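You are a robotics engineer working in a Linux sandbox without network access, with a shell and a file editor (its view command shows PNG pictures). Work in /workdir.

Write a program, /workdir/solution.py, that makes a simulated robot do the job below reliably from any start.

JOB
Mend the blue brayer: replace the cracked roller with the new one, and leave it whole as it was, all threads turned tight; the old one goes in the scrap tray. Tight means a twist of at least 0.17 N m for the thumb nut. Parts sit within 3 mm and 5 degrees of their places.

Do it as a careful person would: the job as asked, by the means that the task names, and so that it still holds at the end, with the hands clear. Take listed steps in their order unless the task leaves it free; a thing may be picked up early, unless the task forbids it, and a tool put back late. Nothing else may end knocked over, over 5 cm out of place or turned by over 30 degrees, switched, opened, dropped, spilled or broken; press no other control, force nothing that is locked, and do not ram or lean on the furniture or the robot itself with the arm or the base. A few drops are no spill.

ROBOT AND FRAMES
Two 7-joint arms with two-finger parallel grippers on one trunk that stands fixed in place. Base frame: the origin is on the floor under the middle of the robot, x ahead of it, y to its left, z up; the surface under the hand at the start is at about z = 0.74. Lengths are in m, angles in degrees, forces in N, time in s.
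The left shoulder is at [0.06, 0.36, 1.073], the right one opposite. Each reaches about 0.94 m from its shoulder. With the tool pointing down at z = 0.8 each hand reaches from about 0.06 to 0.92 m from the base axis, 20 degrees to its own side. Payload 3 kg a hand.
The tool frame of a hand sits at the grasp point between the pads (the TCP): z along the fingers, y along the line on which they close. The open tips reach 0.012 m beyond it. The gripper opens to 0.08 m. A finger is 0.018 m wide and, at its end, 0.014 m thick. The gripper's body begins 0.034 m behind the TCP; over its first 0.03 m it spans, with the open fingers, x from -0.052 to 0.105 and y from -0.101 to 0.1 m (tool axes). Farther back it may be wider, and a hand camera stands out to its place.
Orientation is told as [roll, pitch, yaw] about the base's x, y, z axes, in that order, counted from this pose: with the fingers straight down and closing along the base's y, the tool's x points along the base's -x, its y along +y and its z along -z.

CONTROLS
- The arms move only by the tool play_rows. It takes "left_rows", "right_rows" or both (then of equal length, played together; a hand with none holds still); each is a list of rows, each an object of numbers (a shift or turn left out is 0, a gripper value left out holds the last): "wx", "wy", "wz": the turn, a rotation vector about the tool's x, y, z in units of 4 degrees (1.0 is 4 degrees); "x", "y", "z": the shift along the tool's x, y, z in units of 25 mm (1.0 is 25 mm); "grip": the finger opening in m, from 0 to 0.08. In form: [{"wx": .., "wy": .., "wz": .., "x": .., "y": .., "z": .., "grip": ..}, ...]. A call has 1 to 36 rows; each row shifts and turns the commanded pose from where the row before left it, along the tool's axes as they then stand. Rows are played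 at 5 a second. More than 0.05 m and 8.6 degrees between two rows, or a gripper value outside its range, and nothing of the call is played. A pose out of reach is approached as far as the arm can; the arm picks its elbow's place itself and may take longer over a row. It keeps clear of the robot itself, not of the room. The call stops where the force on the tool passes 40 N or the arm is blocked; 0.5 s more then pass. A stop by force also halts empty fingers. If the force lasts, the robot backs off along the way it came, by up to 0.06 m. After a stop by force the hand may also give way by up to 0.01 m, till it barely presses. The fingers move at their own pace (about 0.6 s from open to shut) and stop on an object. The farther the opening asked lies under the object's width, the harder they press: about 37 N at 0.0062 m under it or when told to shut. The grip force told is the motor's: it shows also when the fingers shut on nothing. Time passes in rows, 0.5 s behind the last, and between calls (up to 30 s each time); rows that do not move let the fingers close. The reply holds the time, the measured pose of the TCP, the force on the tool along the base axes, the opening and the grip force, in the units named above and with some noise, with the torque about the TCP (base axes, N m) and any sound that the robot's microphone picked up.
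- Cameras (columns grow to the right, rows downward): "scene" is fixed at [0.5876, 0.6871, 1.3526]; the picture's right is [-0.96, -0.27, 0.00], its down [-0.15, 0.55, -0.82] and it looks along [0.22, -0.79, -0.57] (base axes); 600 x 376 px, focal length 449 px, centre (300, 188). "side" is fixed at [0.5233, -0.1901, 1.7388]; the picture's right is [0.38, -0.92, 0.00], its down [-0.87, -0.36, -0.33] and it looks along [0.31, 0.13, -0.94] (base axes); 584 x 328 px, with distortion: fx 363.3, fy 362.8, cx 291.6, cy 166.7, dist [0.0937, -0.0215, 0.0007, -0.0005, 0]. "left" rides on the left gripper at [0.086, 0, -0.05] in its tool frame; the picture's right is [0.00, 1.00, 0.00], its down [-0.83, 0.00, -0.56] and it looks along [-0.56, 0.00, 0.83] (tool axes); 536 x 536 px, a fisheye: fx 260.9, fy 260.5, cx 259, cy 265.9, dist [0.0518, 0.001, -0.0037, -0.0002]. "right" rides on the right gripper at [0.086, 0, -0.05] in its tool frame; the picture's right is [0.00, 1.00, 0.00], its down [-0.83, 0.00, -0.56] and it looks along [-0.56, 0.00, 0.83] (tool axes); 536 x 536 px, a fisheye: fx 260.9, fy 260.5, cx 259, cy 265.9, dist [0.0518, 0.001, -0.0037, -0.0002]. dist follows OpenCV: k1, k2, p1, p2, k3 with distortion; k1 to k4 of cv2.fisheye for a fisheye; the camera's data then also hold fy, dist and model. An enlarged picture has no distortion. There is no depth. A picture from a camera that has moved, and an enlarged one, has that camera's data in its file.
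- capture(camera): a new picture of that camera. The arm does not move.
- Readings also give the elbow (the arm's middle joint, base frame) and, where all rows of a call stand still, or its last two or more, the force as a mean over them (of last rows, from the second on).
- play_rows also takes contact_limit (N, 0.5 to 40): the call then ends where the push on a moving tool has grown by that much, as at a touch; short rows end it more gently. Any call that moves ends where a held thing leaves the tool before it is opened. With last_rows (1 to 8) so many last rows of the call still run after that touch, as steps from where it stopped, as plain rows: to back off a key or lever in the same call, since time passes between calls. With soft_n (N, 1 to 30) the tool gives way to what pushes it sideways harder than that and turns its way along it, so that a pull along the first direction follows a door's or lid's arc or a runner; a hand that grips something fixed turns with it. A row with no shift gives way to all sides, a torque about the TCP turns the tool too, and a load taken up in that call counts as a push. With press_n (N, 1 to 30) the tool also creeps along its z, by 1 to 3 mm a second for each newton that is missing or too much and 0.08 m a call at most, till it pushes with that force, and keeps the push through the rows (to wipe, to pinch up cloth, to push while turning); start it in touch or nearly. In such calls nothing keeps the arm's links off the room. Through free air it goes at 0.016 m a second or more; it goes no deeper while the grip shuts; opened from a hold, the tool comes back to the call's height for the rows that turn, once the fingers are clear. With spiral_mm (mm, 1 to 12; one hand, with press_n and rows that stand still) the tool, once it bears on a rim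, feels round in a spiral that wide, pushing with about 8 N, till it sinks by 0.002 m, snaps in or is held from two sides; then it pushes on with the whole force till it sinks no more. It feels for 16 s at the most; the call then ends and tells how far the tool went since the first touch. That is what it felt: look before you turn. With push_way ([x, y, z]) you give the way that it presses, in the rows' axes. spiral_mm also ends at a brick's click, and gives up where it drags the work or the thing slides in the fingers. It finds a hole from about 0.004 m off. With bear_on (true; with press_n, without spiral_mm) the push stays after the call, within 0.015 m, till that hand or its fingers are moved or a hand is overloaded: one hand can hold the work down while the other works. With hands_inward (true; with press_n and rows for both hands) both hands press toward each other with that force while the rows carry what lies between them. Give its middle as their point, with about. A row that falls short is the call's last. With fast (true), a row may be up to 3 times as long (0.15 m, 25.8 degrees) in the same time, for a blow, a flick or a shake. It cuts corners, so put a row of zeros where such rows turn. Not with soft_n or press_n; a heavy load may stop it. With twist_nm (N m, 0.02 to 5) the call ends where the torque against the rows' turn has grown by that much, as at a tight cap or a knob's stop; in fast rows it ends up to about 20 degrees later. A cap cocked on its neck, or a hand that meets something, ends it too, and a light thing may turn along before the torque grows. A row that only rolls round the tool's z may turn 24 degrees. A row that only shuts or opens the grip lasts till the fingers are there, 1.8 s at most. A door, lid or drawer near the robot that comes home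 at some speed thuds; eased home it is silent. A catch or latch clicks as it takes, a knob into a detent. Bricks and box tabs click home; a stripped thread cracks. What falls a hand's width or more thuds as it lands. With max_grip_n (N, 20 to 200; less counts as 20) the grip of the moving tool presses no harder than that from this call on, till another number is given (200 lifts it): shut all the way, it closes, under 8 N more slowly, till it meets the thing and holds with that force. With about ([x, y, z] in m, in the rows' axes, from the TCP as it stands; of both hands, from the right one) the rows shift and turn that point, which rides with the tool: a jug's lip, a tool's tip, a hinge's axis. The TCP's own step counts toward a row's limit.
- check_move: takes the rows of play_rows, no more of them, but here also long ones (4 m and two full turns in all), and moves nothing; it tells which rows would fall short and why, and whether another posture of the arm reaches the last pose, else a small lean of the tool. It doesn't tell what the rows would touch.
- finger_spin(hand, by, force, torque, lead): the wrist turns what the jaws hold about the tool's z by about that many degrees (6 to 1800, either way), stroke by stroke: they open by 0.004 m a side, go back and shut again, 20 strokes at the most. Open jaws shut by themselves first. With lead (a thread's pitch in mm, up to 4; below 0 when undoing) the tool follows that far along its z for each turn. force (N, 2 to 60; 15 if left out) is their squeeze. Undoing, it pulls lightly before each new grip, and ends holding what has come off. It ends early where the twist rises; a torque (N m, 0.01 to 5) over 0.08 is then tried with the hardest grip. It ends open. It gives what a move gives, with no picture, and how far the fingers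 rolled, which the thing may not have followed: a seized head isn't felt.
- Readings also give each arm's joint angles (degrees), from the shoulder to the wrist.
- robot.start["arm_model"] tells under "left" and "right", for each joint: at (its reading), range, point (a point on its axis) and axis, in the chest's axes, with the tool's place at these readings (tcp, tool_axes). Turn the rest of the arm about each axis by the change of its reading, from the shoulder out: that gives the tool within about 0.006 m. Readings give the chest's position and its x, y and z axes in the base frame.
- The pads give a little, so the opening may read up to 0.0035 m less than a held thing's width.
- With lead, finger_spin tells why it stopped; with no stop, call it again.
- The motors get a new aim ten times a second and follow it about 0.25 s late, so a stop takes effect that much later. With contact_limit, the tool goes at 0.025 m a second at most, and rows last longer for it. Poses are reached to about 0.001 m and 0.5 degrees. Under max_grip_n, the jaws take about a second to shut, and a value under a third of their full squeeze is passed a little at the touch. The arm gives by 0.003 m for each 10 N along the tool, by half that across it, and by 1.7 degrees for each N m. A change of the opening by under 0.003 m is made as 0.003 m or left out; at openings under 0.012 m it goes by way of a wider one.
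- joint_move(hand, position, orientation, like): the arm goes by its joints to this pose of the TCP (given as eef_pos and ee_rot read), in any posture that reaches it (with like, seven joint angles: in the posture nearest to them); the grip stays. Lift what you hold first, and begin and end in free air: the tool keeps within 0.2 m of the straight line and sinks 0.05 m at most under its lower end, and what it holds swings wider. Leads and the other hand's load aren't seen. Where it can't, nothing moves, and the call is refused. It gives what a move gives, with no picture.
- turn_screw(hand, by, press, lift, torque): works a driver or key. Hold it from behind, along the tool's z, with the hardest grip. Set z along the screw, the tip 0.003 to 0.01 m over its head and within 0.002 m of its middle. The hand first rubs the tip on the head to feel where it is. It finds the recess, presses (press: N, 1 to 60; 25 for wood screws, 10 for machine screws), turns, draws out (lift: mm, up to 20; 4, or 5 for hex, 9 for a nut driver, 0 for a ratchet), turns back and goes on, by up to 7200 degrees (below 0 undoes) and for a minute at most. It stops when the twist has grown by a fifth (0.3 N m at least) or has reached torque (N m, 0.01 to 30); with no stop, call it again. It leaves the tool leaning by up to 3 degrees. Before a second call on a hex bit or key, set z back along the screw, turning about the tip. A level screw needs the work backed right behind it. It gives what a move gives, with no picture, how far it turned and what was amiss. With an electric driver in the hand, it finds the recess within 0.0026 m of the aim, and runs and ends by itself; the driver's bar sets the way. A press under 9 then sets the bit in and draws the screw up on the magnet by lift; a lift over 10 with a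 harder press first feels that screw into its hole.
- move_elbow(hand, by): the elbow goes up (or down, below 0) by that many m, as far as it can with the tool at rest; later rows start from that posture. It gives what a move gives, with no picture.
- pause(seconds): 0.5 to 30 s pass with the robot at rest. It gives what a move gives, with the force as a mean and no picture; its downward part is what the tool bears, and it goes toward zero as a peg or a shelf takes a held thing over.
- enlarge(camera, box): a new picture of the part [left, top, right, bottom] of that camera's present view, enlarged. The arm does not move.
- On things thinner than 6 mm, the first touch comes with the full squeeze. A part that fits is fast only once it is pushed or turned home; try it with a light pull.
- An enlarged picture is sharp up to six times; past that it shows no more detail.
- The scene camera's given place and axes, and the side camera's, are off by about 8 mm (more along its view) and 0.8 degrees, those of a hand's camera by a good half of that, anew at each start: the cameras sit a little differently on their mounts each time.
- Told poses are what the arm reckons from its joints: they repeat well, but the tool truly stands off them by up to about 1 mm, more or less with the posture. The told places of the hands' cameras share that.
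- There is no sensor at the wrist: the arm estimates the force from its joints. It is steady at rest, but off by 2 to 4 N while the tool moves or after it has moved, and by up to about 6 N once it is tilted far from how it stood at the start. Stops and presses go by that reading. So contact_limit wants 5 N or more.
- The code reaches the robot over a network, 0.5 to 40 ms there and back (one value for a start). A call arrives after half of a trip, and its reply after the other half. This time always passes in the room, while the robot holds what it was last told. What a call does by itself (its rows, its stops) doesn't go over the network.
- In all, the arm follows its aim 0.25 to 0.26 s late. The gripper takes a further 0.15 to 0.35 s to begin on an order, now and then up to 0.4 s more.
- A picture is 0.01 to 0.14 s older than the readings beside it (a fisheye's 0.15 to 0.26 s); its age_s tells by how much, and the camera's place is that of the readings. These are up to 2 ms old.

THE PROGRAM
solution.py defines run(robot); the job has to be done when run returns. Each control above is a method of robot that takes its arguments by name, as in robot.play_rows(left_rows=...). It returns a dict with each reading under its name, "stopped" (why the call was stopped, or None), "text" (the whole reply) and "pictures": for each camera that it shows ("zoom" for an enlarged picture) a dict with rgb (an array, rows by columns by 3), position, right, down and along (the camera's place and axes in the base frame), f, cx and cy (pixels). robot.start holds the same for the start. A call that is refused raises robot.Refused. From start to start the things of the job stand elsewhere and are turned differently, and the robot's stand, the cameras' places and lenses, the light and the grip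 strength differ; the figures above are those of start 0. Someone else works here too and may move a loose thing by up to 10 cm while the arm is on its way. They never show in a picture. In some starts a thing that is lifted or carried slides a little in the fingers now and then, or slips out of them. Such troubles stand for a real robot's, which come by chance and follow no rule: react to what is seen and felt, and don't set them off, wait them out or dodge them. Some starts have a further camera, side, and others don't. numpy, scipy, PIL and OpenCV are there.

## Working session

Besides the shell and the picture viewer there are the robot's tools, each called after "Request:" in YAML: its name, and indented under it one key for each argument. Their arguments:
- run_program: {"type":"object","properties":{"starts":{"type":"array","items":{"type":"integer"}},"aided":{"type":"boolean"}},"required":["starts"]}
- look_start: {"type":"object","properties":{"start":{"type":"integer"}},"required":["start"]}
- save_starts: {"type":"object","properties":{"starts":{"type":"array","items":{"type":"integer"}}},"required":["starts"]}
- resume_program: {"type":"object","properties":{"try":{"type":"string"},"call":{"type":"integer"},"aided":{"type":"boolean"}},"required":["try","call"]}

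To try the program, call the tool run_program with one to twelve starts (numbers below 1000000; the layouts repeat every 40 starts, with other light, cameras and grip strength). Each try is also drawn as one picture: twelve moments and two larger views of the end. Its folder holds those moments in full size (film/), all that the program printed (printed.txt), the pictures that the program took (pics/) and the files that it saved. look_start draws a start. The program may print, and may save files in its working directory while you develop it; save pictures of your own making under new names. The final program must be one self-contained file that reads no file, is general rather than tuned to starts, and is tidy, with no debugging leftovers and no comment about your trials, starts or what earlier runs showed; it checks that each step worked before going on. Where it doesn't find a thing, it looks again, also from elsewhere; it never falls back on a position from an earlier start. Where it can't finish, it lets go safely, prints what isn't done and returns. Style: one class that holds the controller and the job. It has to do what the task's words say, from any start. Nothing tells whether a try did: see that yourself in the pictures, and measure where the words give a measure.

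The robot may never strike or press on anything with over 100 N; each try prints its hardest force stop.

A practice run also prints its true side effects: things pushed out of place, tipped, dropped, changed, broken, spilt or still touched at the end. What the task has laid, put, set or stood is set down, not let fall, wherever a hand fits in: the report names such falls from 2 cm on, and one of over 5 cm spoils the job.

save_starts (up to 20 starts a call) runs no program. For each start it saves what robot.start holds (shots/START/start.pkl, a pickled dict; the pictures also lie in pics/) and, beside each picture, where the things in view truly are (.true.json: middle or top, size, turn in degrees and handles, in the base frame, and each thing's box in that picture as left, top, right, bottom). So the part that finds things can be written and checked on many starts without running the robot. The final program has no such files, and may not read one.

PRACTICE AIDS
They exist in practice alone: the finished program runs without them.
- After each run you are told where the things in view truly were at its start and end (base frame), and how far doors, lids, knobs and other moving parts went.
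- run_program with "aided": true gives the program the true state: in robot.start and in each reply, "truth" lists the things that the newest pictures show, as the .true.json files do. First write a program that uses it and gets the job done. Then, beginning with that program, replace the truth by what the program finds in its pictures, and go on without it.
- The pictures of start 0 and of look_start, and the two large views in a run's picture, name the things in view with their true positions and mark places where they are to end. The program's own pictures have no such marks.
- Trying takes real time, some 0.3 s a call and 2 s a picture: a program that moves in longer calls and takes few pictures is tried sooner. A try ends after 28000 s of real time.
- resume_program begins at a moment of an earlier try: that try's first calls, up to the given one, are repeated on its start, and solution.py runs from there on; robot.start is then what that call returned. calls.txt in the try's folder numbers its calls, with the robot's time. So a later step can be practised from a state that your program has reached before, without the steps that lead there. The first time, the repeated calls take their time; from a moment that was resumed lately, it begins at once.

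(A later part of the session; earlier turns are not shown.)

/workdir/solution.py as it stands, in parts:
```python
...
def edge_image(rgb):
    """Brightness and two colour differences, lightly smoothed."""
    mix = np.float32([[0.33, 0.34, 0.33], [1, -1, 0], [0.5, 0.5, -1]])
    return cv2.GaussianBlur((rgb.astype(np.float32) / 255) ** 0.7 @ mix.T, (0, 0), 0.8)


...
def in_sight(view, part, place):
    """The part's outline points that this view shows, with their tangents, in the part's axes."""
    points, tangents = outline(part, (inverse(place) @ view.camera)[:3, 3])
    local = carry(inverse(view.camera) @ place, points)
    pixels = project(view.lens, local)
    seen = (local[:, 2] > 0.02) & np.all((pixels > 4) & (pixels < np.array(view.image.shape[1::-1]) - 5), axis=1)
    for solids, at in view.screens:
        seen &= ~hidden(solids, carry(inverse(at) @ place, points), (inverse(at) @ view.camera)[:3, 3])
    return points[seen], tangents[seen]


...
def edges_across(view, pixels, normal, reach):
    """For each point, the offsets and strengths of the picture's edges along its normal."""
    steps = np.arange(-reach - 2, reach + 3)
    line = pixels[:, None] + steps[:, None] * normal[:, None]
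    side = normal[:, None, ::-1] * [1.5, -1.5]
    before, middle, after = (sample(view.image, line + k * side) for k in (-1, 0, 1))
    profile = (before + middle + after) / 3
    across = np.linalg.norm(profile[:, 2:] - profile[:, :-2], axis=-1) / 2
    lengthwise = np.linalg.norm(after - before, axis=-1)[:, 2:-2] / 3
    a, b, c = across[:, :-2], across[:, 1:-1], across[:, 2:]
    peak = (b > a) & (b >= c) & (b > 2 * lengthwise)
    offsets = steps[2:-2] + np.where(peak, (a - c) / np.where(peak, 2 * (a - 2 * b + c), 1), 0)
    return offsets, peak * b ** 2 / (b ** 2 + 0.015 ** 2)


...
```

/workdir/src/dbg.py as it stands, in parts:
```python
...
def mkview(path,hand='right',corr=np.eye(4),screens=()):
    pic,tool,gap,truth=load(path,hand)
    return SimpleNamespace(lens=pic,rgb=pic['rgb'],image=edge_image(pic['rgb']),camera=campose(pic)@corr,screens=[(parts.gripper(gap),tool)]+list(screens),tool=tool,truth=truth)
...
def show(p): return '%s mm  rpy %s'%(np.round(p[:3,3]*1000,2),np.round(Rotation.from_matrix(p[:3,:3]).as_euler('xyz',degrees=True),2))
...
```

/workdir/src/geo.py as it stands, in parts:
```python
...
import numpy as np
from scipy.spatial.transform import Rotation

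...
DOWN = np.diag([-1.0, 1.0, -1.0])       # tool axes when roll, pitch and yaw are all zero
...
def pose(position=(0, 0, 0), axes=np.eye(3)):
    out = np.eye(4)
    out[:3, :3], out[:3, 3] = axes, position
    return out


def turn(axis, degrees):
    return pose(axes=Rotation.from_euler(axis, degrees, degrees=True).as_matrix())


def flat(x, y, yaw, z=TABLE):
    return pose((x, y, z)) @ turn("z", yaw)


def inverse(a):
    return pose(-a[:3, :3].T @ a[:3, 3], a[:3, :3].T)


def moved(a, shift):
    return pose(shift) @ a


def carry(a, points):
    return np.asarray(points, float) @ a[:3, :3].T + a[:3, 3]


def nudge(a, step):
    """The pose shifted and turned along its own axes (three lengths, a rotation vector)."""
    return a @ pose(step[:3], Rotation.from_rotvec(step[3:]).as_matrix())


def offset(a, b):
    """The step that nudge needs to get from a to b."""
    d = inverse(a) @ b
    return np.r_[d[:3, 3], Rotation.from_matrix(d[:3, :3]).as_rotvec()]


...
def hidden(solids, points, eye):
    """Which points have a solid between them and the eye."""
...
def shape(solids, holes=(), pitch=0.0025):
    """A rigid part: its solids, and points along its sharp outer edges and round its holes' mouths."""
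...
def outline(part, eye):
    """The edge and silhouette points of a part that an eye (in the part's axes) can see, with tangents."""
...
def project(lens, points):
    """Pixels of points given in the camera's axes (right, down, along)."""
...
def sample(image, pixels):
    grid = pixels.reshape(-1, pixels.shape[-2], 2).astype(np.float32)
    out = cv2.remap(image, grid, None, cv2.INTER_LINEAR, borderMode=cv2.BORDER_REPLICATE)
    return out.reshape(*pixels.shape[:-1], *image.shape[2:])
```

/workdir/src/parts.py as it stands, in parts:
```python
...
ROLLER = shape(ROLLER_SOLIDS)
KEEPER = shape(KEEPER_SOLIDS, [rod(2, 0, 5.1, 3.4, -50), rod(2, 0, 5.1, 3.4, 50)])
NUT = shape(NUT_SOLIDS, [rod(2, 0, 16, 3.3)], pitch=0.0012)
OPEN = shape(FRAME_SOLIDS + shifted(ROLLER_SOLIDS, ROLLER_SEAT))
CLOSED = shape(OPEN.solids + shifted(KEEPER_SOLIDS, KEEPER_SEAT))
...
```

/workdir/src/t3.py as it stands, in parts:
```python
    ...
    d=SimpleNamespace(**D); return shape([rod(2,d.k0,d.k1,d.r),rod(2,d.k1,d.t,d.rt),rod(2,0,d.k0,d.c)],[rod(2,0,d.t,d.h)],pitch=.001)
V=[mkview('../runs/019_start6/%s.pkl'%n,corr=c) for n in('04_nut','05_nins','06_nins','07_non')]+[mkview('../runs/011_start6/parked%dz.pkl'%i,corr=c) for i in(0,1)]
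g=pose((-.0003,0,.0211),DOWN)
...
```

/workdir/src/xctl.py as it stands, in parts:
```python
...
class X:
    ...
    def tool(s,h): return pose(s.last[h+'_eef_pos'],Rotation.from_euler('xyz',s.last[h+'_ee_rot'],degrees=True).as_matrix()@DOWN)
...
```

```bash
cd /workdir/src && mkdir -p old && cp geo.py fit.py parts.py find.py old/ && cat > fit.py <<'EOF'
from geo import *

DRAWS = np.random.default_rng(0).normal(size=(4000, 6)) * np.linspace(0, 1, 4000)[:, None] ** 0.2


def edge_image(rgb):
    """Brightness and two colour differences, lightly smoothed."""
    mix = np.float32([[0.33, 0.34, 0.33], [1, -1, 0], [0.5, 0.5, -1]])
    return cv2.GaussianBlur(cv2.transform((rgb.astype(np.float32) / 255) ** 0.7, mix), (0, 0), 0.8)


def in_picture(view, points):
    """Which points of the room this view shows, behind none of its screens."""
    local = carry(inverse(view.camera), points)
    pixels = project(view.lens, local)
    seen = np.all((pixels > 4) & (pixels < np.array(view.rgb.shape[1::-1]) - 5), axis=1)
    seen &= local[:, 2] > 0.52 * np.linalg.norm(local, axis=1)
    for solids, at in view.screens:
        seen[seen] = ~hidden(solids, carry(inverse(at), points[seen]), (inverse(at) @ view.camera)[:3, 3])
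    return seen


def in_sight(view, part, place):
    """The part's outline points that this view shows, with their tangents, in the part's axes."""
    points, tangents = outline(part, (inverse(place) @ view.camera)[:3, 3])
    seen = in_picture(view, carry(place, points))
    return points[seen], tangents[seen]


def trace(view, points, tangents, pivot, local):
    """Pixels and normals of an outline, pixels per metre, and its motion along the normals as the pivot is nudged."""
    def pixels_of(step, where):
        return project(view.lens, carry(inverse(view.camera) @ nudge(pivot, step) @ local, where))

    pixels = pixels_of(np.zeros(6), points)
    way = pixels_of(np.zeros(6), points + 1e-4 * tangents) - pixels
    normal = way[:, ::-1] * [1, -1] / (np.linalg.norm(way, axis=1, keepdims=True) + 1e-12)
    slope = np.stack([((pixels_of(step, points) - pixels) * normal).sum(1) for step in 1e-5 * np.eye(6)], 1) / 1e-5
    scale = view.lens["f"] / np.linalg.norm(carry(pivot @ local, points) - view.camera[:3, 3], axis=1)
    return pixels, normal, scale, slope


def edges_across(view, pixels, normal, reach):
    """For each point, the offsets and strengths of the picture's edges along its normal."""
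    steps = np.arange(-reach - 2, reach + 3)
    line = pixels[:, None] + steps[:, None] * normal[:, None]
    side = normal[:, None, ::-1] * [1.5, -1.5]
    before, middle, after = (sample(view.image, line + k * side) for k in (-1, 0, 1))
    profile = (before + middle + after) / 3
    across = np.linalg.norm(profile[:, 2:] - profile[:, :-2], axis=-1) / 2
    lengthwise = np.linalg.norm(after - before, axis=-1)[:, 2:-2] / 3
    a, b, c = across[:, :-2], across[:, 1:-1], across[:, 2:]
    peak = (b > a) & (b >= c) & (b > 2 * lengthwise)
    offsets = steps[2:-2] + np.where(peak, (a - c) / np.where(peak, 2 * (a - 2 * b + c), 1), 0)
    return offsets, peak * b ** 2 / (b ** 2 + 0.015 ** 2)


def hunt(views, part, pivot, local, slack, width):
    """A few distinct nudges within the slack that lay most of the outline on edges."""
    steps, total, count = DRAWS * slack, np.zeros(len(DRAWS)), 1
    for view in views:
        points, tangents = in_sight(view, part, pivot @ local)
        every = 1 + len(points) // 300
        if len(points) >= 8:
            pixels, normal, scale, slope = trace(view, points[::every], tangents[::every], pivot, local)
            moves = np.clip(np.round(np.einsum("dk,nk->dn", steps, slope)), -150, 150).astype(int)
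            reach = np.abs(moves).max() + 1
            strength = edges_across(view, pixels, normal, reach)[1]
            near = max(1, round(0.7 * width * np.median(scale)))
            strength = uniform_filter1d(maximum_filter1d(strength, 2 * near + 1, axis=1), 2 * near + 1, axis=1)
            total += every * strength[np.arange(len(pixels)), moves + reach].sum(1)
            count += len(points)
    merit, best = total / count - 0.004 * (DRAWS ** 2).sum(1), []
    for _ in range(3):
        best.append(steps[merit.argmax()])
        merit[np.linalg.norm((steps - best[-1]) * [1, 1, 1, 0.03, 0.03, 0.03], axis=1) < 2.5 * width] = -1
    return best


def polish(views, part, pivot, local, slack, width, step):
    """Draws the outline onto the nearest edges; gives the nudge and the share of the outline that lies on edges."""
    prior = 1 / slack ** 2
    for stage, spread in enumerate(np.geomspace(width, 0.00025, 9)):
        if stage % 5 == 0:
            shown = [(view, *in_sight(view, part, nudge(pivot, step) @ local)) for view in views]
        matrix, vector, support = np.diag(prior), -prior * step, [np.zeros(10)]
        for view, points, tangents in shown:
            if len(points) >= 8:
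                pixels, normal, scale, slope = trace(view, points, tangents, nudge(pivot, step), local)
                sigma = np.maximum(spread * scale, 0.7)[:, None]
                offsets, strength = edges_across(view, pixels, normal, int(min(2.5 * sigma.max(), 40)) + 1)
                pull = strength * np.exp(-0.5 * (offsets / sigma) ** 2)
                total = pull.sum(1)
                weight = total / (total + 0.3) / (3 * sigma[:, 0]) ** 2
                matrix = matrix + slope.T @ (slope * weight[:, None])
                vector = vector + slope.T @ ((pull * offsets).sum(1) / (total + 1e-9) * weight)
                support.append((strength * (np.abs(offsets) < 2.2 * sigma)).max(1))
        step = step + np.linalg.solve(matrix, vector)
    return step, float(np.concatenate(support).mean())


def fit(views, part, place, slack, pivot=None):
    """The place at which the part's outline best meets the pictures' edges, and the share of it that does.

    slack holds the likely errors of the given place along and about the pivot's axes, in mm and degrees.
    """
    pivot = place if pivot is None else pivot
    local = inverse(pivot) @ place
    slack = np.r_[np.array(slack[:3]) / 1000, np.radians(slack[3:])] + 1e-6
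    width = np.clip(0.3 * slack[:3].max(), 0.0006, 0.002)
    starts = [np.zeros(6)] + hunt(views, part, pivot, local, slack, width)
    results = [polish(views, part, pivot, local, slack, width, step) for step in starts]
    step, share = max(results, key=lambda r: r[1] - 0.002 * ((r[0] / slack) ** 2).sum())
    return nudge(pivot, step) @ local, share
EOF
sed -i 's/^from scipy.spatial.transform import Rotation/from scipy.ndimage import maximum_filter1d, uniform_filter1d\nfrom scipy.optimize import least_squares\nfrom scipy.spatial.transform import Rotation/' geo.py
ls ../runs/01[789]_start6/*.pkl ../runs/02[012]_start6/*.pkl ../runs/012_start6/*z.pkl | sed 's/..\/runs\///' | tr '\n' ' '; cat x17.py x18.py x19.py | cut -c1-220
```

```text
012_start6/bare0z.pkl 012_start6/bare1z.pkl 012_start6/bare2z.pkl 012_start6/bare3z.pkl 012_start6/keeperheldz.pkl 012_start6/keeperparkedz.pkl 012_start6/lugz.pkl 017_start6/01_cal.pkl 017_start6/02_cal.pkl 017_start6/03_cal.pkl 017_start6/04_new.pkl 017_start6/05_ins.pkl 017_start6/06_ins.pkl 017_start6/07_in.pkl 017_start6/08_open.pkl 017_start6/09_keeper.pkl 017_start6/10_kins.pkl 017_start6/11_kins.pkl 017_start6/12_kins.pkl 017_start6/13_kin.pkl 018_start6/01_keeper.pkl 018_start6/02_kins.pkl 018_start6/03_kins.pkl 018_start6/04_kins.pkl 018_start6/05_kin.pkl 019_start6/01_kins.pkl 019_start6/02_kins.pkl 019_start6/03_closed.pkl 019_start6/04_nut.pkl 019_start6/05_nins.pkl 019_start6/06_nins.pkl 019_start6/07_non.pkl 020_start6/01_nins.pkl 020_start6/02_non.pkl 022_start6/01_sunk.pkl def run(robot):
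    s=X(robot,['left']); h='right'
    s.note(robot.pause(seconds=0.5))
    F=flat(.6248,-.1444,1.7)
    s.move(h,moved(s.tool(h),(0,0,0.02)))
    vs=[]
    for yaw in (20,90,160):
        s.over(h,carry(F,(0,-.02,.03)),yaw); vs.append(s.look(h,carry(F,FRAME.points),'cal'))
    for spread in(.006,.002):
        F,sc,c=fit(vs,FRAME,F,FLAT,spread,[.005]*3+[.01]*3)
        for v in vs: v.camera=v.camera@c
        s.corr[h]=s.corr[h]@c
        print('frame',show(F),sc,'corr',show(s.corr[h]))
    s.truth('bray')
    # new roller
    N=flat(.775,-.205,48.6,.7617)
    s.move(h,upright(N[:3,3]+(0,0,.07),48.6),grip=0.07)
    v=s.look(h,carry(N,ROLLER.points),'new'); N,sc,_=fit([v],ROLLER,N,[.003,.003,1e-5,1e-5,1e-5,.03],.003); s.draw(v,(ROLLER,N)); print('new',show(N),sc)
    G=N@upright((0,0,.006),0)
    s.move(h,moved(G,(0,0,.02)),G,step=.015); s.grip(h,0)
    grasp=inverse(s.tool(h))@N
    s.move(h,moved(G,(0,0,.06)),step=.02)
    seat=F@ROLLER_SEAT@turn('x',25)
    s.move(h,moved(seat,(0,0,.06))@inverse(grasp))
    s.move(h,moved(seat,(0,0,.03))@inverse(grasp),step=.015)
    for i in range(2):
        held=s.tool(h)@grasp
        v=s.look(h,np.r_[carry(F,FRAME.points),carry(held,ROLLER.points)],'ins')
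        held,sc,_=fit([v],ROLLER,held,[.003,.001,.003,1e-5,.05,.02],.002); grasp=inverse(v.tool)@held
        v.screens.append((ROLLER.solids,held))
        F2,sc2,_=fit([v],FRAME,F,[.002,.002,1e-4,1e-5,1e-5,.005],.002); v.screens.pop(); s.draw(v,(ROLLER,held),(FRAME,F2))
        print('grasp',show(grasp),sc,'frame',show(F2),sc2,'rel',show(inverse(F2@ROLLER_SEAT)@held))
        seat=F2@ROLLER_SEAT@turn('x',25)
        s.move(h,moved(seat,(0,0,.022))@inverse(grasp),step=.01)
    s.move(h,moved(seat,(0,0,-.001))@inverse(grasp),step=.003,contact_limit=6)
    print('rel',show(inverse(seat)@s.tool(h)@grasp))
    v=s.look(h,carry(F,FRAME.points),'in'); s.draw(v); s.truth('bray','new')
    s.grip(h,0.050); s.truth('bray','new')
    t=s.tool(h); s.move(h,t@pose((0,0,-.03)),step=.01)
    s.move(h,upright(t[:3,3]+(0,-.02,.08),0))
    s.over(h,carry(F,(0,-.02,.03)),92); v=s.look(h,carry(F,OPEN.points),'open')
    F,sc,_=fit([v],OPEN,F,FLAT); r,sc2,_=fit([v],ROLLER,F@ROLLER_SEAT,[.003,.003,.003,1e-5,.05,.05]); s.draw(v,(OPEN,F)); print('open',show(F),sc,'roller',show(inverse(F)@r),sc2); s.truth('bray','new')
    # keeper
    K=flat(.6208,-.4603,.5); LUG=upright((0,-.004,.0205),90)
    s.move(h,moved(K@LUG,(0,0,.10)),grip=.04); s.move(h,moved(K@LUG,(0,0,.05)))
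    v=s.look(h,carry(K,KEEPER.points),'keeper'); K,sc,_=fit([v],KEEPER,K,FLAT); s.draw(v,(KEEPER,K)); print('keeper',show(K),sc)
    s.move(h,moved(K@LUG,(0,0,.01)),K@LUG,step=.015); s.grip(h,0); grasp=inverse(s.tool(h))@K
    s.move(h,moved(K@LUG,(0,0,.075)),step=.02)
    seat=F@KEEPER_SEAT
    s.move(h,moved(seat,(0,0,.04))@inverse(grasp)); s.move(h,moved(seat,(0,0,.02))@inverse(grasp),step=.01)
    for i in range(3):
        held=s.tool(h)@grasp
        v=s.look(h,np.r_[carry(F,OPEN.points),carry(held,KEEPER.points)],'kins')
        held,sc,_=fit([v],KEEPER,held,[.001,.002,.001,.03,.005,.005],.001); grasp=inverse(v.tool)@held
        v.screens.append((KEEPER.solids,held))
        F2,sc2,_=fit([v],OPEN,F,[.002,.002,1e-4,1e-5,1e-5,.01],.001); s.draw(v,(OPEN,F2)); 
        print('grasp',show(grasp),sc,'frame',show(F2),sc2,'rel',show(inverse(F2@KEEPER_SEAT)@held))
        seat=F2@KEEPER_SEAT
        s.move(h,moved(seat,(0,0,.018))@inverse(grasp),step=.01)
    s.move(h,moved(seat,(0,0,-.001))@inverse(grasp),step=.002,contact_limit=6)
    print('rel',show(inverse(seat)@s.tool(h)@grasp))
    v=s.look(h,carry(F,FRAME.points),'kin'); s.draw(v); s.truth('bray','keep')
def run(robot):
    s=X(robot,['left']); h='right'
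    s.note(robot.pause(seconds=0.5))
    s.corr[h]=pose((.0009,.0015,-.00041),Rotation.from_euler('xyz',[.23,-.6,-.21],degrees=True).as_matrix())
    F=flat(.6249,-.1437,2.66)
    K=flat(.611-.022*math.sin(math.radians(7)),-.576+.022,7); LUG=upright((0,-.004,.0205),90)
    s.move(h,moved(K@LUG,(0,0,.05)))
    v=s.look(h,carry(K,KEEPER.points),'keeper'); K,sc,_=fit([v],KEEPER,K,FLAT,.003); s.draw(v,(KEEPER,K)); print('keeper',show(K),sc); s.truth('keep')
    s.move(h,moved(K@LUG,(0,0,.01)),K@LUG,step=.015); s.grip(h,0); grasp=inverse(s.tool(h))@K; print('grasp',show(grasp))
    s.move(h,moved(K@LUG,(0,0,.075)),step=.02)
    seat=F@KEEPER_SEAT
    s.move(h,moved(seat,(0,0,.04))@inverse(grasp)); s.move(h,moved(seat,(0,0,.02))@inverse(grasp),step=.01)
    for i in range(3):
        held=s.tool(h)@grasp
        v=s.look(h,np.r_[carry(F,OPEN.points),carry(held,KEEPER.points)],'kins')
        held,sc,_=fit([v],KEEPER,held,[.001,.002,.001,.03,.005,.005],.001); grasp=inverse(v.tool)@held
        v.screens.append((KEEPER.solids,held))
        F2,sc2,_=fit([v],OPEN,F,[.002,.002,1e-4,1e-5,1e-5,.01],.001); v.screens.pop(); s.draw(v,(OPEN,F2),(KEEPER,held)); 
        print('grasp',show(grasp),sc,'frame',show(F2),sc2,'rel',show(inverse(F2@KEEPER_SEAT)@held))
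        seat=F2@KEEPER_SEAT
        s.move(h,moved(seat,(0,0,.018))@inverse(grasp),step=.01)
    print('rel',show(inverse(seat)@s.tool(h)@grasp))
    s.move(h,moved(seat,(0,0,-.001))@inverse(grasp),step=.002,contact_limit=8)
    print('rel',show(inverse(seat)@s.tool(h)@grasp))
    v=s.look(h,carry(F,FRAME.points),'kin'); s.draw(v); s.truth('bray','keep')
def run(robot):
    s=X(robot,['left']); h='right'
    s.note(robot.pause(seconds=0.5))
    s.corr[h]=pose((.0009,.0015,-.00041),Rotation.from_euler('xyz',[.23,-.6,-.21],degrees=True).as_matrix())
    F=flat(.62455,-.1437,2.62); seat=F@KEEPER_SEAT
    grasp=inverse(s.tool(h))@seat
    for off in [(.0008,0,0),(0,-.0008,0),(0,.0013,0),(-.0013,0,0),(0,0,1.2),(.002,0,0)]:
        s.move(h,moved(seat,(0,0,.019))@inverse(grasp),step=.005)
        goal=seat@pose((off[0],off[1],0))@turn('z',off[2])
        for k in range(2): s.move(h,moved(goal,(0,0,.018))@inverse(grasp))
        print('OFF',off,'rel',show(inverse(seat)@s.tool(h)@grasp))
        s.move(h,moved(goal,(0,0,.008))@inverse(grasp),step=.002,contact_limit=10)
        print('  -> rel',show(inverse(seat)@s.tool(h)@grasp)); s.truth('bray','keep')
    s.move(h,moved(seat,(0,0,.019))@inverse(grasp),step=.005)
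    held=s.tool(h)@grasp
    vs=[s.look(h,carry(F,[(u*.035,-.06,.04),(u*.068,.015,.06),(u*.068,-.06,.06)]),'kins') for u in(-1,1)]
    held,sc,_=fit(vs,KEEPER,held,[.001,.002,.001,.03,.005,.005],.001); grasp=inverse(vs[0].tool)@held
    for v in vs: v.screens.append((KEEPER.solids,held))
    F2,sc2,_=fit(vs,OPEN,F,[.002,.002,1e-4,1e-5,1e-5,.01],.001); s.draw(vs[0],(OPEN,F2)); s.draw(vs[1],(OPEN,F2))
    print('grasp',show(grasp),sc,'frame',show(F2),sc2,'rel',show(inverse(F2@KEEPER_SEAT)@held))
    F=F2; seat=F@KEEPER_SEAT
    for k in range(2): s.move(h,moved(seat,(0,0,.018))@inverse(grasp))
    s.move(h,moved(seat,(0,0,-.001))@inverse(grasp),step=.002,contact_limit=10); print('  -> rel',show(inverse(seat)@s.tool(h)@grasp))
    s.grip(h,.036); s.move(h,moved(s.tool(h),(0,0,.05)))
    v=s.look(h,carry(F,CLOSED.points),'closed'); F,sc,_=fit([v],CLOSED,F,FLAT); print('closed',show(F),sc); s.truth('bray','keep')
    # nut
    N=flat(.570,-.290,90); G=upright((0,0,.0215),0)
    s.move(h,moved(N@G,(0,0,.08)),moved(N@G,(0,0,.03)))
    v=s.look(h,carry(N,NUT.points),'nut'); N,sc,_=fit([v],NUT,N,[.003,.003,1e-5,1e-5,1e-5,1e-5],.002); s.draw(v,(NUT,N)); print('nut',show(N),sc); s.truth('thumb')
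    if sc<.4: return
    s.move(h,N@G,step=.01); s.grip(h,0); grasp=inverse(s.tool(h))@N; print('grasp',show(grasp))
    s.move(h,moved(N@G,(0,0,.07)),step=.02)
    seat=F@NUT_SEATS[0]@turn('z',90)
    s.move(h,moved(seat,(0,0,.028))@inverse(grasp)); s.move(h,moved(seat,(0,0,.016))@inverse(grasp),step=.01)
    for i in range(2):
        held=s.tool(h)@grasp
        v=s.look(h,np.r_[carry(seat,NUT.points),carry(held,NUT.points)],'nins')
        held,sc,_=fit([v],NUT,held,[.002,.001,.002,.01,.05,1e-5],.001); grasp=inverse(v.tool)@held
        v.screens.append((NUT.solids,held))
        F2,sc2,_=fit([v],CLOSED,F,[.002,.002,1e-4,1e-5,1e-5,.002],.001); v.screens.pop(); s.draw(v,(CLOSED,F2),(NUT,held))
        seat=F2@NUT_SEATS[0]@turn('z',90)
        print('grasp',show(grasp),sc,'frame',show(F2),sc2,'rel',show(inverse(seat)@held))
        s.move(h,moved(seat,(0,0,.014))@inverse(grasp),step=.01)
    s.move(h,moved(seat,(0,0,.003))@inverse(grasp),step=.001,contact_limit=8); print('  -> rel',show(inverse(seat)@s.tool(h)@grasp)); s.truth('thumb')
    v=s.look(h,carry(seat,NUT.points),'non'); s.draw(v)
```

```bash
cd /workdir/src && cat > t10.py <<'EOF'
from dbg import *
from parts import *
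import time
corr=pose((.0009,.0015,-.00041),Rotation.from_euler('xyz',[.23,-.6,-.21],degrees=True).as_matrix())
R='/workdir/runs/'
up=lambda p,y:pose(p)@turn('z',y)@pose(axes=DOWN)
F=flat(.6246,-.1437,2.6)
rng=np.random.default_rng(1)
cases=[('open','017_start6/08_open',OPEN,F,[5,5,0,0,0,4],0,[]),('new','017_start6/04_new',ROLLER,flat(.775,-.205,48.6,.7617),[5,5,4,0,3,4],0,[]),
('keeper','018_start6/01_keeper',KEEPER,flat(.611-.022*math.sin(math.radians(7)),-.576+.022,7),[5,5,0,0,0,4],0,[]),('nut','019_start6/04_nut',NUT,flat(.570,-.290,90),[4,4,0,0,0,0],0,[]),
('hroller','017_start6/05_ins',ROLLER,inverse(up((0,0,.006),0)),[3,1,3,1,5,1],1,[]),('hkeeper','018_start6/02_kins',KEEPER,inverse(up((0,-.004,.0205),90)),[3,1,3,1,5,1],1,[]),
('hnut','019_start6/05_nins',NUT,inverse(up((0,0,.0215),0)),[2,1,2,1,4,0],1,[]),('hnut2','022_start6/01_sunk',NUT,inverse(up((0,0,.0215),0)),[2,1,2,1,4,0],1,[]),
('frame/k','018_start6/02_kins',OPEN,F,[2,2,0,0,0,1],0,[(KEEPER.solids,inverse(up((0,-.004,.0205),90)))]),('frame/n','019_start6/05_nins',CLOSED,F,[2,2,0,0,0,1],0,[(NUT.solids,inverse(up((0,0,.0215),0)))])]
for name,f,part,P,slack,held,scr in cases:
    v=mkview(R+f+'.pkl',corr=corr); v.screens+=[(s,v.tool@g) for s,g in scr]
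    if held: P=v.tool@P
    piv=lambda p:v.tool if held else p
    t=time.time(); P0,sh=fit([v],part,P,slack,piv(P)); t=time.time()-t
    print(name,show(inverse(P)@P0),'share %.2f %.2fs f=%d'%(sh,t,v.lens['f']))
    out=[]
    for k in range(12):
        st=rng.normal(size=6)*np.r_[np.array(slack[:3])/1e3,np.radians(slack[3:])]*1.2
        Q=nudge(piv(P0),st)@inverse(piv(P0))@P0
        Q1,s1=fit([v],part,Q,slack,piv(Q)); d=offset(P0,Q1)
        out.append('%.1f/%.1f(%.2f)'%(np.linalg.norm(d[:3])*1e3,np.degrees(np.linalg.norm(d[3:])),s1))
    print('    ',' '.join(out))
    print('     absent',[round(fit([v],part,moved(P0,(dx,dy,0)),slack,piv(moved(P0,(dx,dy,0))))[1],2) for dx,dy in ((.03,0),(-.03,0),(0,.03),(0,-.03),(.05,.05))])
EOF
python3 t10.py
```

```text
open [0.28 0.04 0.  ] mm  rpy [-0.   -0.    0.07] share 0.67 0.10s f=414
     0.0/0.0(0.68) 0.0/0.0(0.68) 0.0/0.0(0.67) 0.0/0.0(0.67) 7.2/0.0(0.34) 6.7/0.0(0.36) 0.0/0.0(0.67) 0.0/0.0(0.67) 0.0/0.0(0.67) 0.0/0.0(0.67) 0.0/0.0(0.67) 0.1/0.1(0.72)
     absent [0.24, 0.27, 0.16, 0.15, 0.14]
new [-0.35 -0.25  0.76] mm  rpy [0.   0.03 0.12] share 0.73 0.06s f=494
     0.0/0.0(0.73) 0.0/0.1(0.73) 0.0/0.0(0.73) 0.0/0.0(0.73) 0.0/0.0(0.73) 0.0/0.0(0.73) 0.0/0.0(0.73) 0.0/0.1(0.73) 13.7/7.6(0.35) 0.0/0.0(0.73) 0.0/0.0(0.73) 0.0/0.0(0.73)
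     absent [0.08, 0.35, 0.12, 0.34, 0.18]
keeper [-0.15 -0.16  0.  ] mm  rpy [-0.   -0.   -0.15] share 0.72 0.05s f=348
     0.0/0.0(0.72) 0.0/0.0(0.71) 0.0/0.0(0.72) 0.2/0.2(0.73) 0.0/0.0(0.71) 0.0/0.0(0.70) 0.4/0.4(0.72) 0.0/0.1(0.71) 0.1/0.1(0.70) 0.1/0.1(0.72) 0.3/0.3(0.72) 0.4/0.4(0.72)
     absent [0.21, 0.23, 0.23, 0.29, 0.06]
nut [0.77 0.42 0.  ] mm  rpy [ 0. -0.  0.] share 0.73 0.07s f=1338
     0.0/0.0(0.73) 0.0/0.0(0.73) 0.0/0.0(0.73) 0.0/0.0(0.74) 0.0/0.0(0.73) 0.0/0.0(0.74) 0.0/0.0(0.74) 0.0/0.0(0.74) 0.0/0.0(0.73) 0.0/0.0(0.73) 0.0/0.0(0.74) 0.0/0.0(0.74)
     absent [0.12, 0.15, 0.05, 0.11, 0.0]
hroller [-0.99  0.59  0.78] mm  rpy [ 0.06 -0.02 -0.04] share 0.74 0.05s f=265
     0.0/1.2(0.75) 0.1/0.9(0.77) 0.0/0.8(0.76) 0.0/1.2(0.75) 0.0/0.2(0.74) 0.0/0.7(0.74) 0.0/0.2(0.75) 0.0/1.6(0.75) 0.1/0.3(0.75) 0.0/0.7(0.76) 0.0/1.9(0.75) 0.0/1.3(0.76)
     absent [0.33, 0.39, 0.11, 0.09, 0.07]
hkeeper [-0.2  -0.16  0.63] mm  rpy [-0.21 -0.03 -0.07] share 0.84 0.04s f=125
     0.2/0.4(0.84) 0.8/3.1(0.69) 3.1/0.8(0.69) 0.3/0.7(0.84) 0.1/0.2(0.85) 0.1/0.3(0.85) 0.1/0.2(0.85) 0.4/0.6(0.85) 1.9/4.8(0.55) 0.2/0.2(0.84) 0.1/0.2(0.84) 0.0/0.1(0.84)
     absent [0.26, 0.27, 0.35, 0.43, 0.18]
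hnut [0.66 0.37 0.76] mm  rpy [-0.11 -0.2   0.  ] share 0.74 0.05s f=941
     0.8/0.5(0.76) 0.1/0.5(0.75) 0.6/0.4(0.76) 0.2/0.3(0.77) 0.3/1.4(0.74) 0.8/0.5(0.76) 0.3/0.5(0.77) 0.2/0.4(0.76) 0.2/0.6(0.76) 0.3/0.4(0.77) 0.4/0.2(0.77) 0.5/1.7(0.75)
     absent [0.1, 0.02, 0.09, 0.13, 0.0]
hnut2 [0.91 0.03 0.89] mm  rpy [-0.   -0.14  0.  ] share 0.73 0.04s f=513
     0.1/0.5(0.72) 1.3/1.2(0.73) 0.2/0.7(0.70) 1.8/0.7(0.72) 0.5/0.6(0.72) 0.3/1.2(0.72) 0.3/0.6(0.72) 0.2/0.8(0.72) 0.7/0.7(0.72) 0.4/0.7(0.72) 0.3/1.2(0.73) 0.2/0.8(0.73)
     absent [0.19, 0.12, 0.11, 0.17, 0.05]
frame/k [-0.04 -0.19  0.  ] mm  rpy [-0.   -0.   -0.01] share 0.78 0.07s f=125
     0.1/0.0(0.79) 0.1/0.2(0.79) 0.0/0.1(0.78) 0.0/0.1(0.79) 0.1/0.2(0.79) 0.0/0.1(0.79) 0.0/0.1(0.79) 0.1/0.1(0.77) 0.0/0.0(0.78) 0.0/0.1(0.78) 0.0/0.1(0.79) 0.1/0.1(0.79)
     absent [0.36, 0.4, 0.11, 0.17, 0.12]
frame/n [-0.42 -0.37  0.  ] mm  rpy [0.   0.   0.22] share 0.79 0.06s f=941
     0.0/0.1(0.78) 0.8/2.0(0.72) 0.2/0.2(0.78) 0.2/0.3(0.79) 0.1/0.2(0.79) 0.6/0.9(0.79) 0.7/2.0(0.70) 0.2/0.4(0.79) 0.3/0.4(0.78) 5.9/0.9(0.39) 6.1/0.2(0.41) 0.2/0.3(0.79)
     absent [0.12, 0.25, 0.43, 0.46, 0.05]
```

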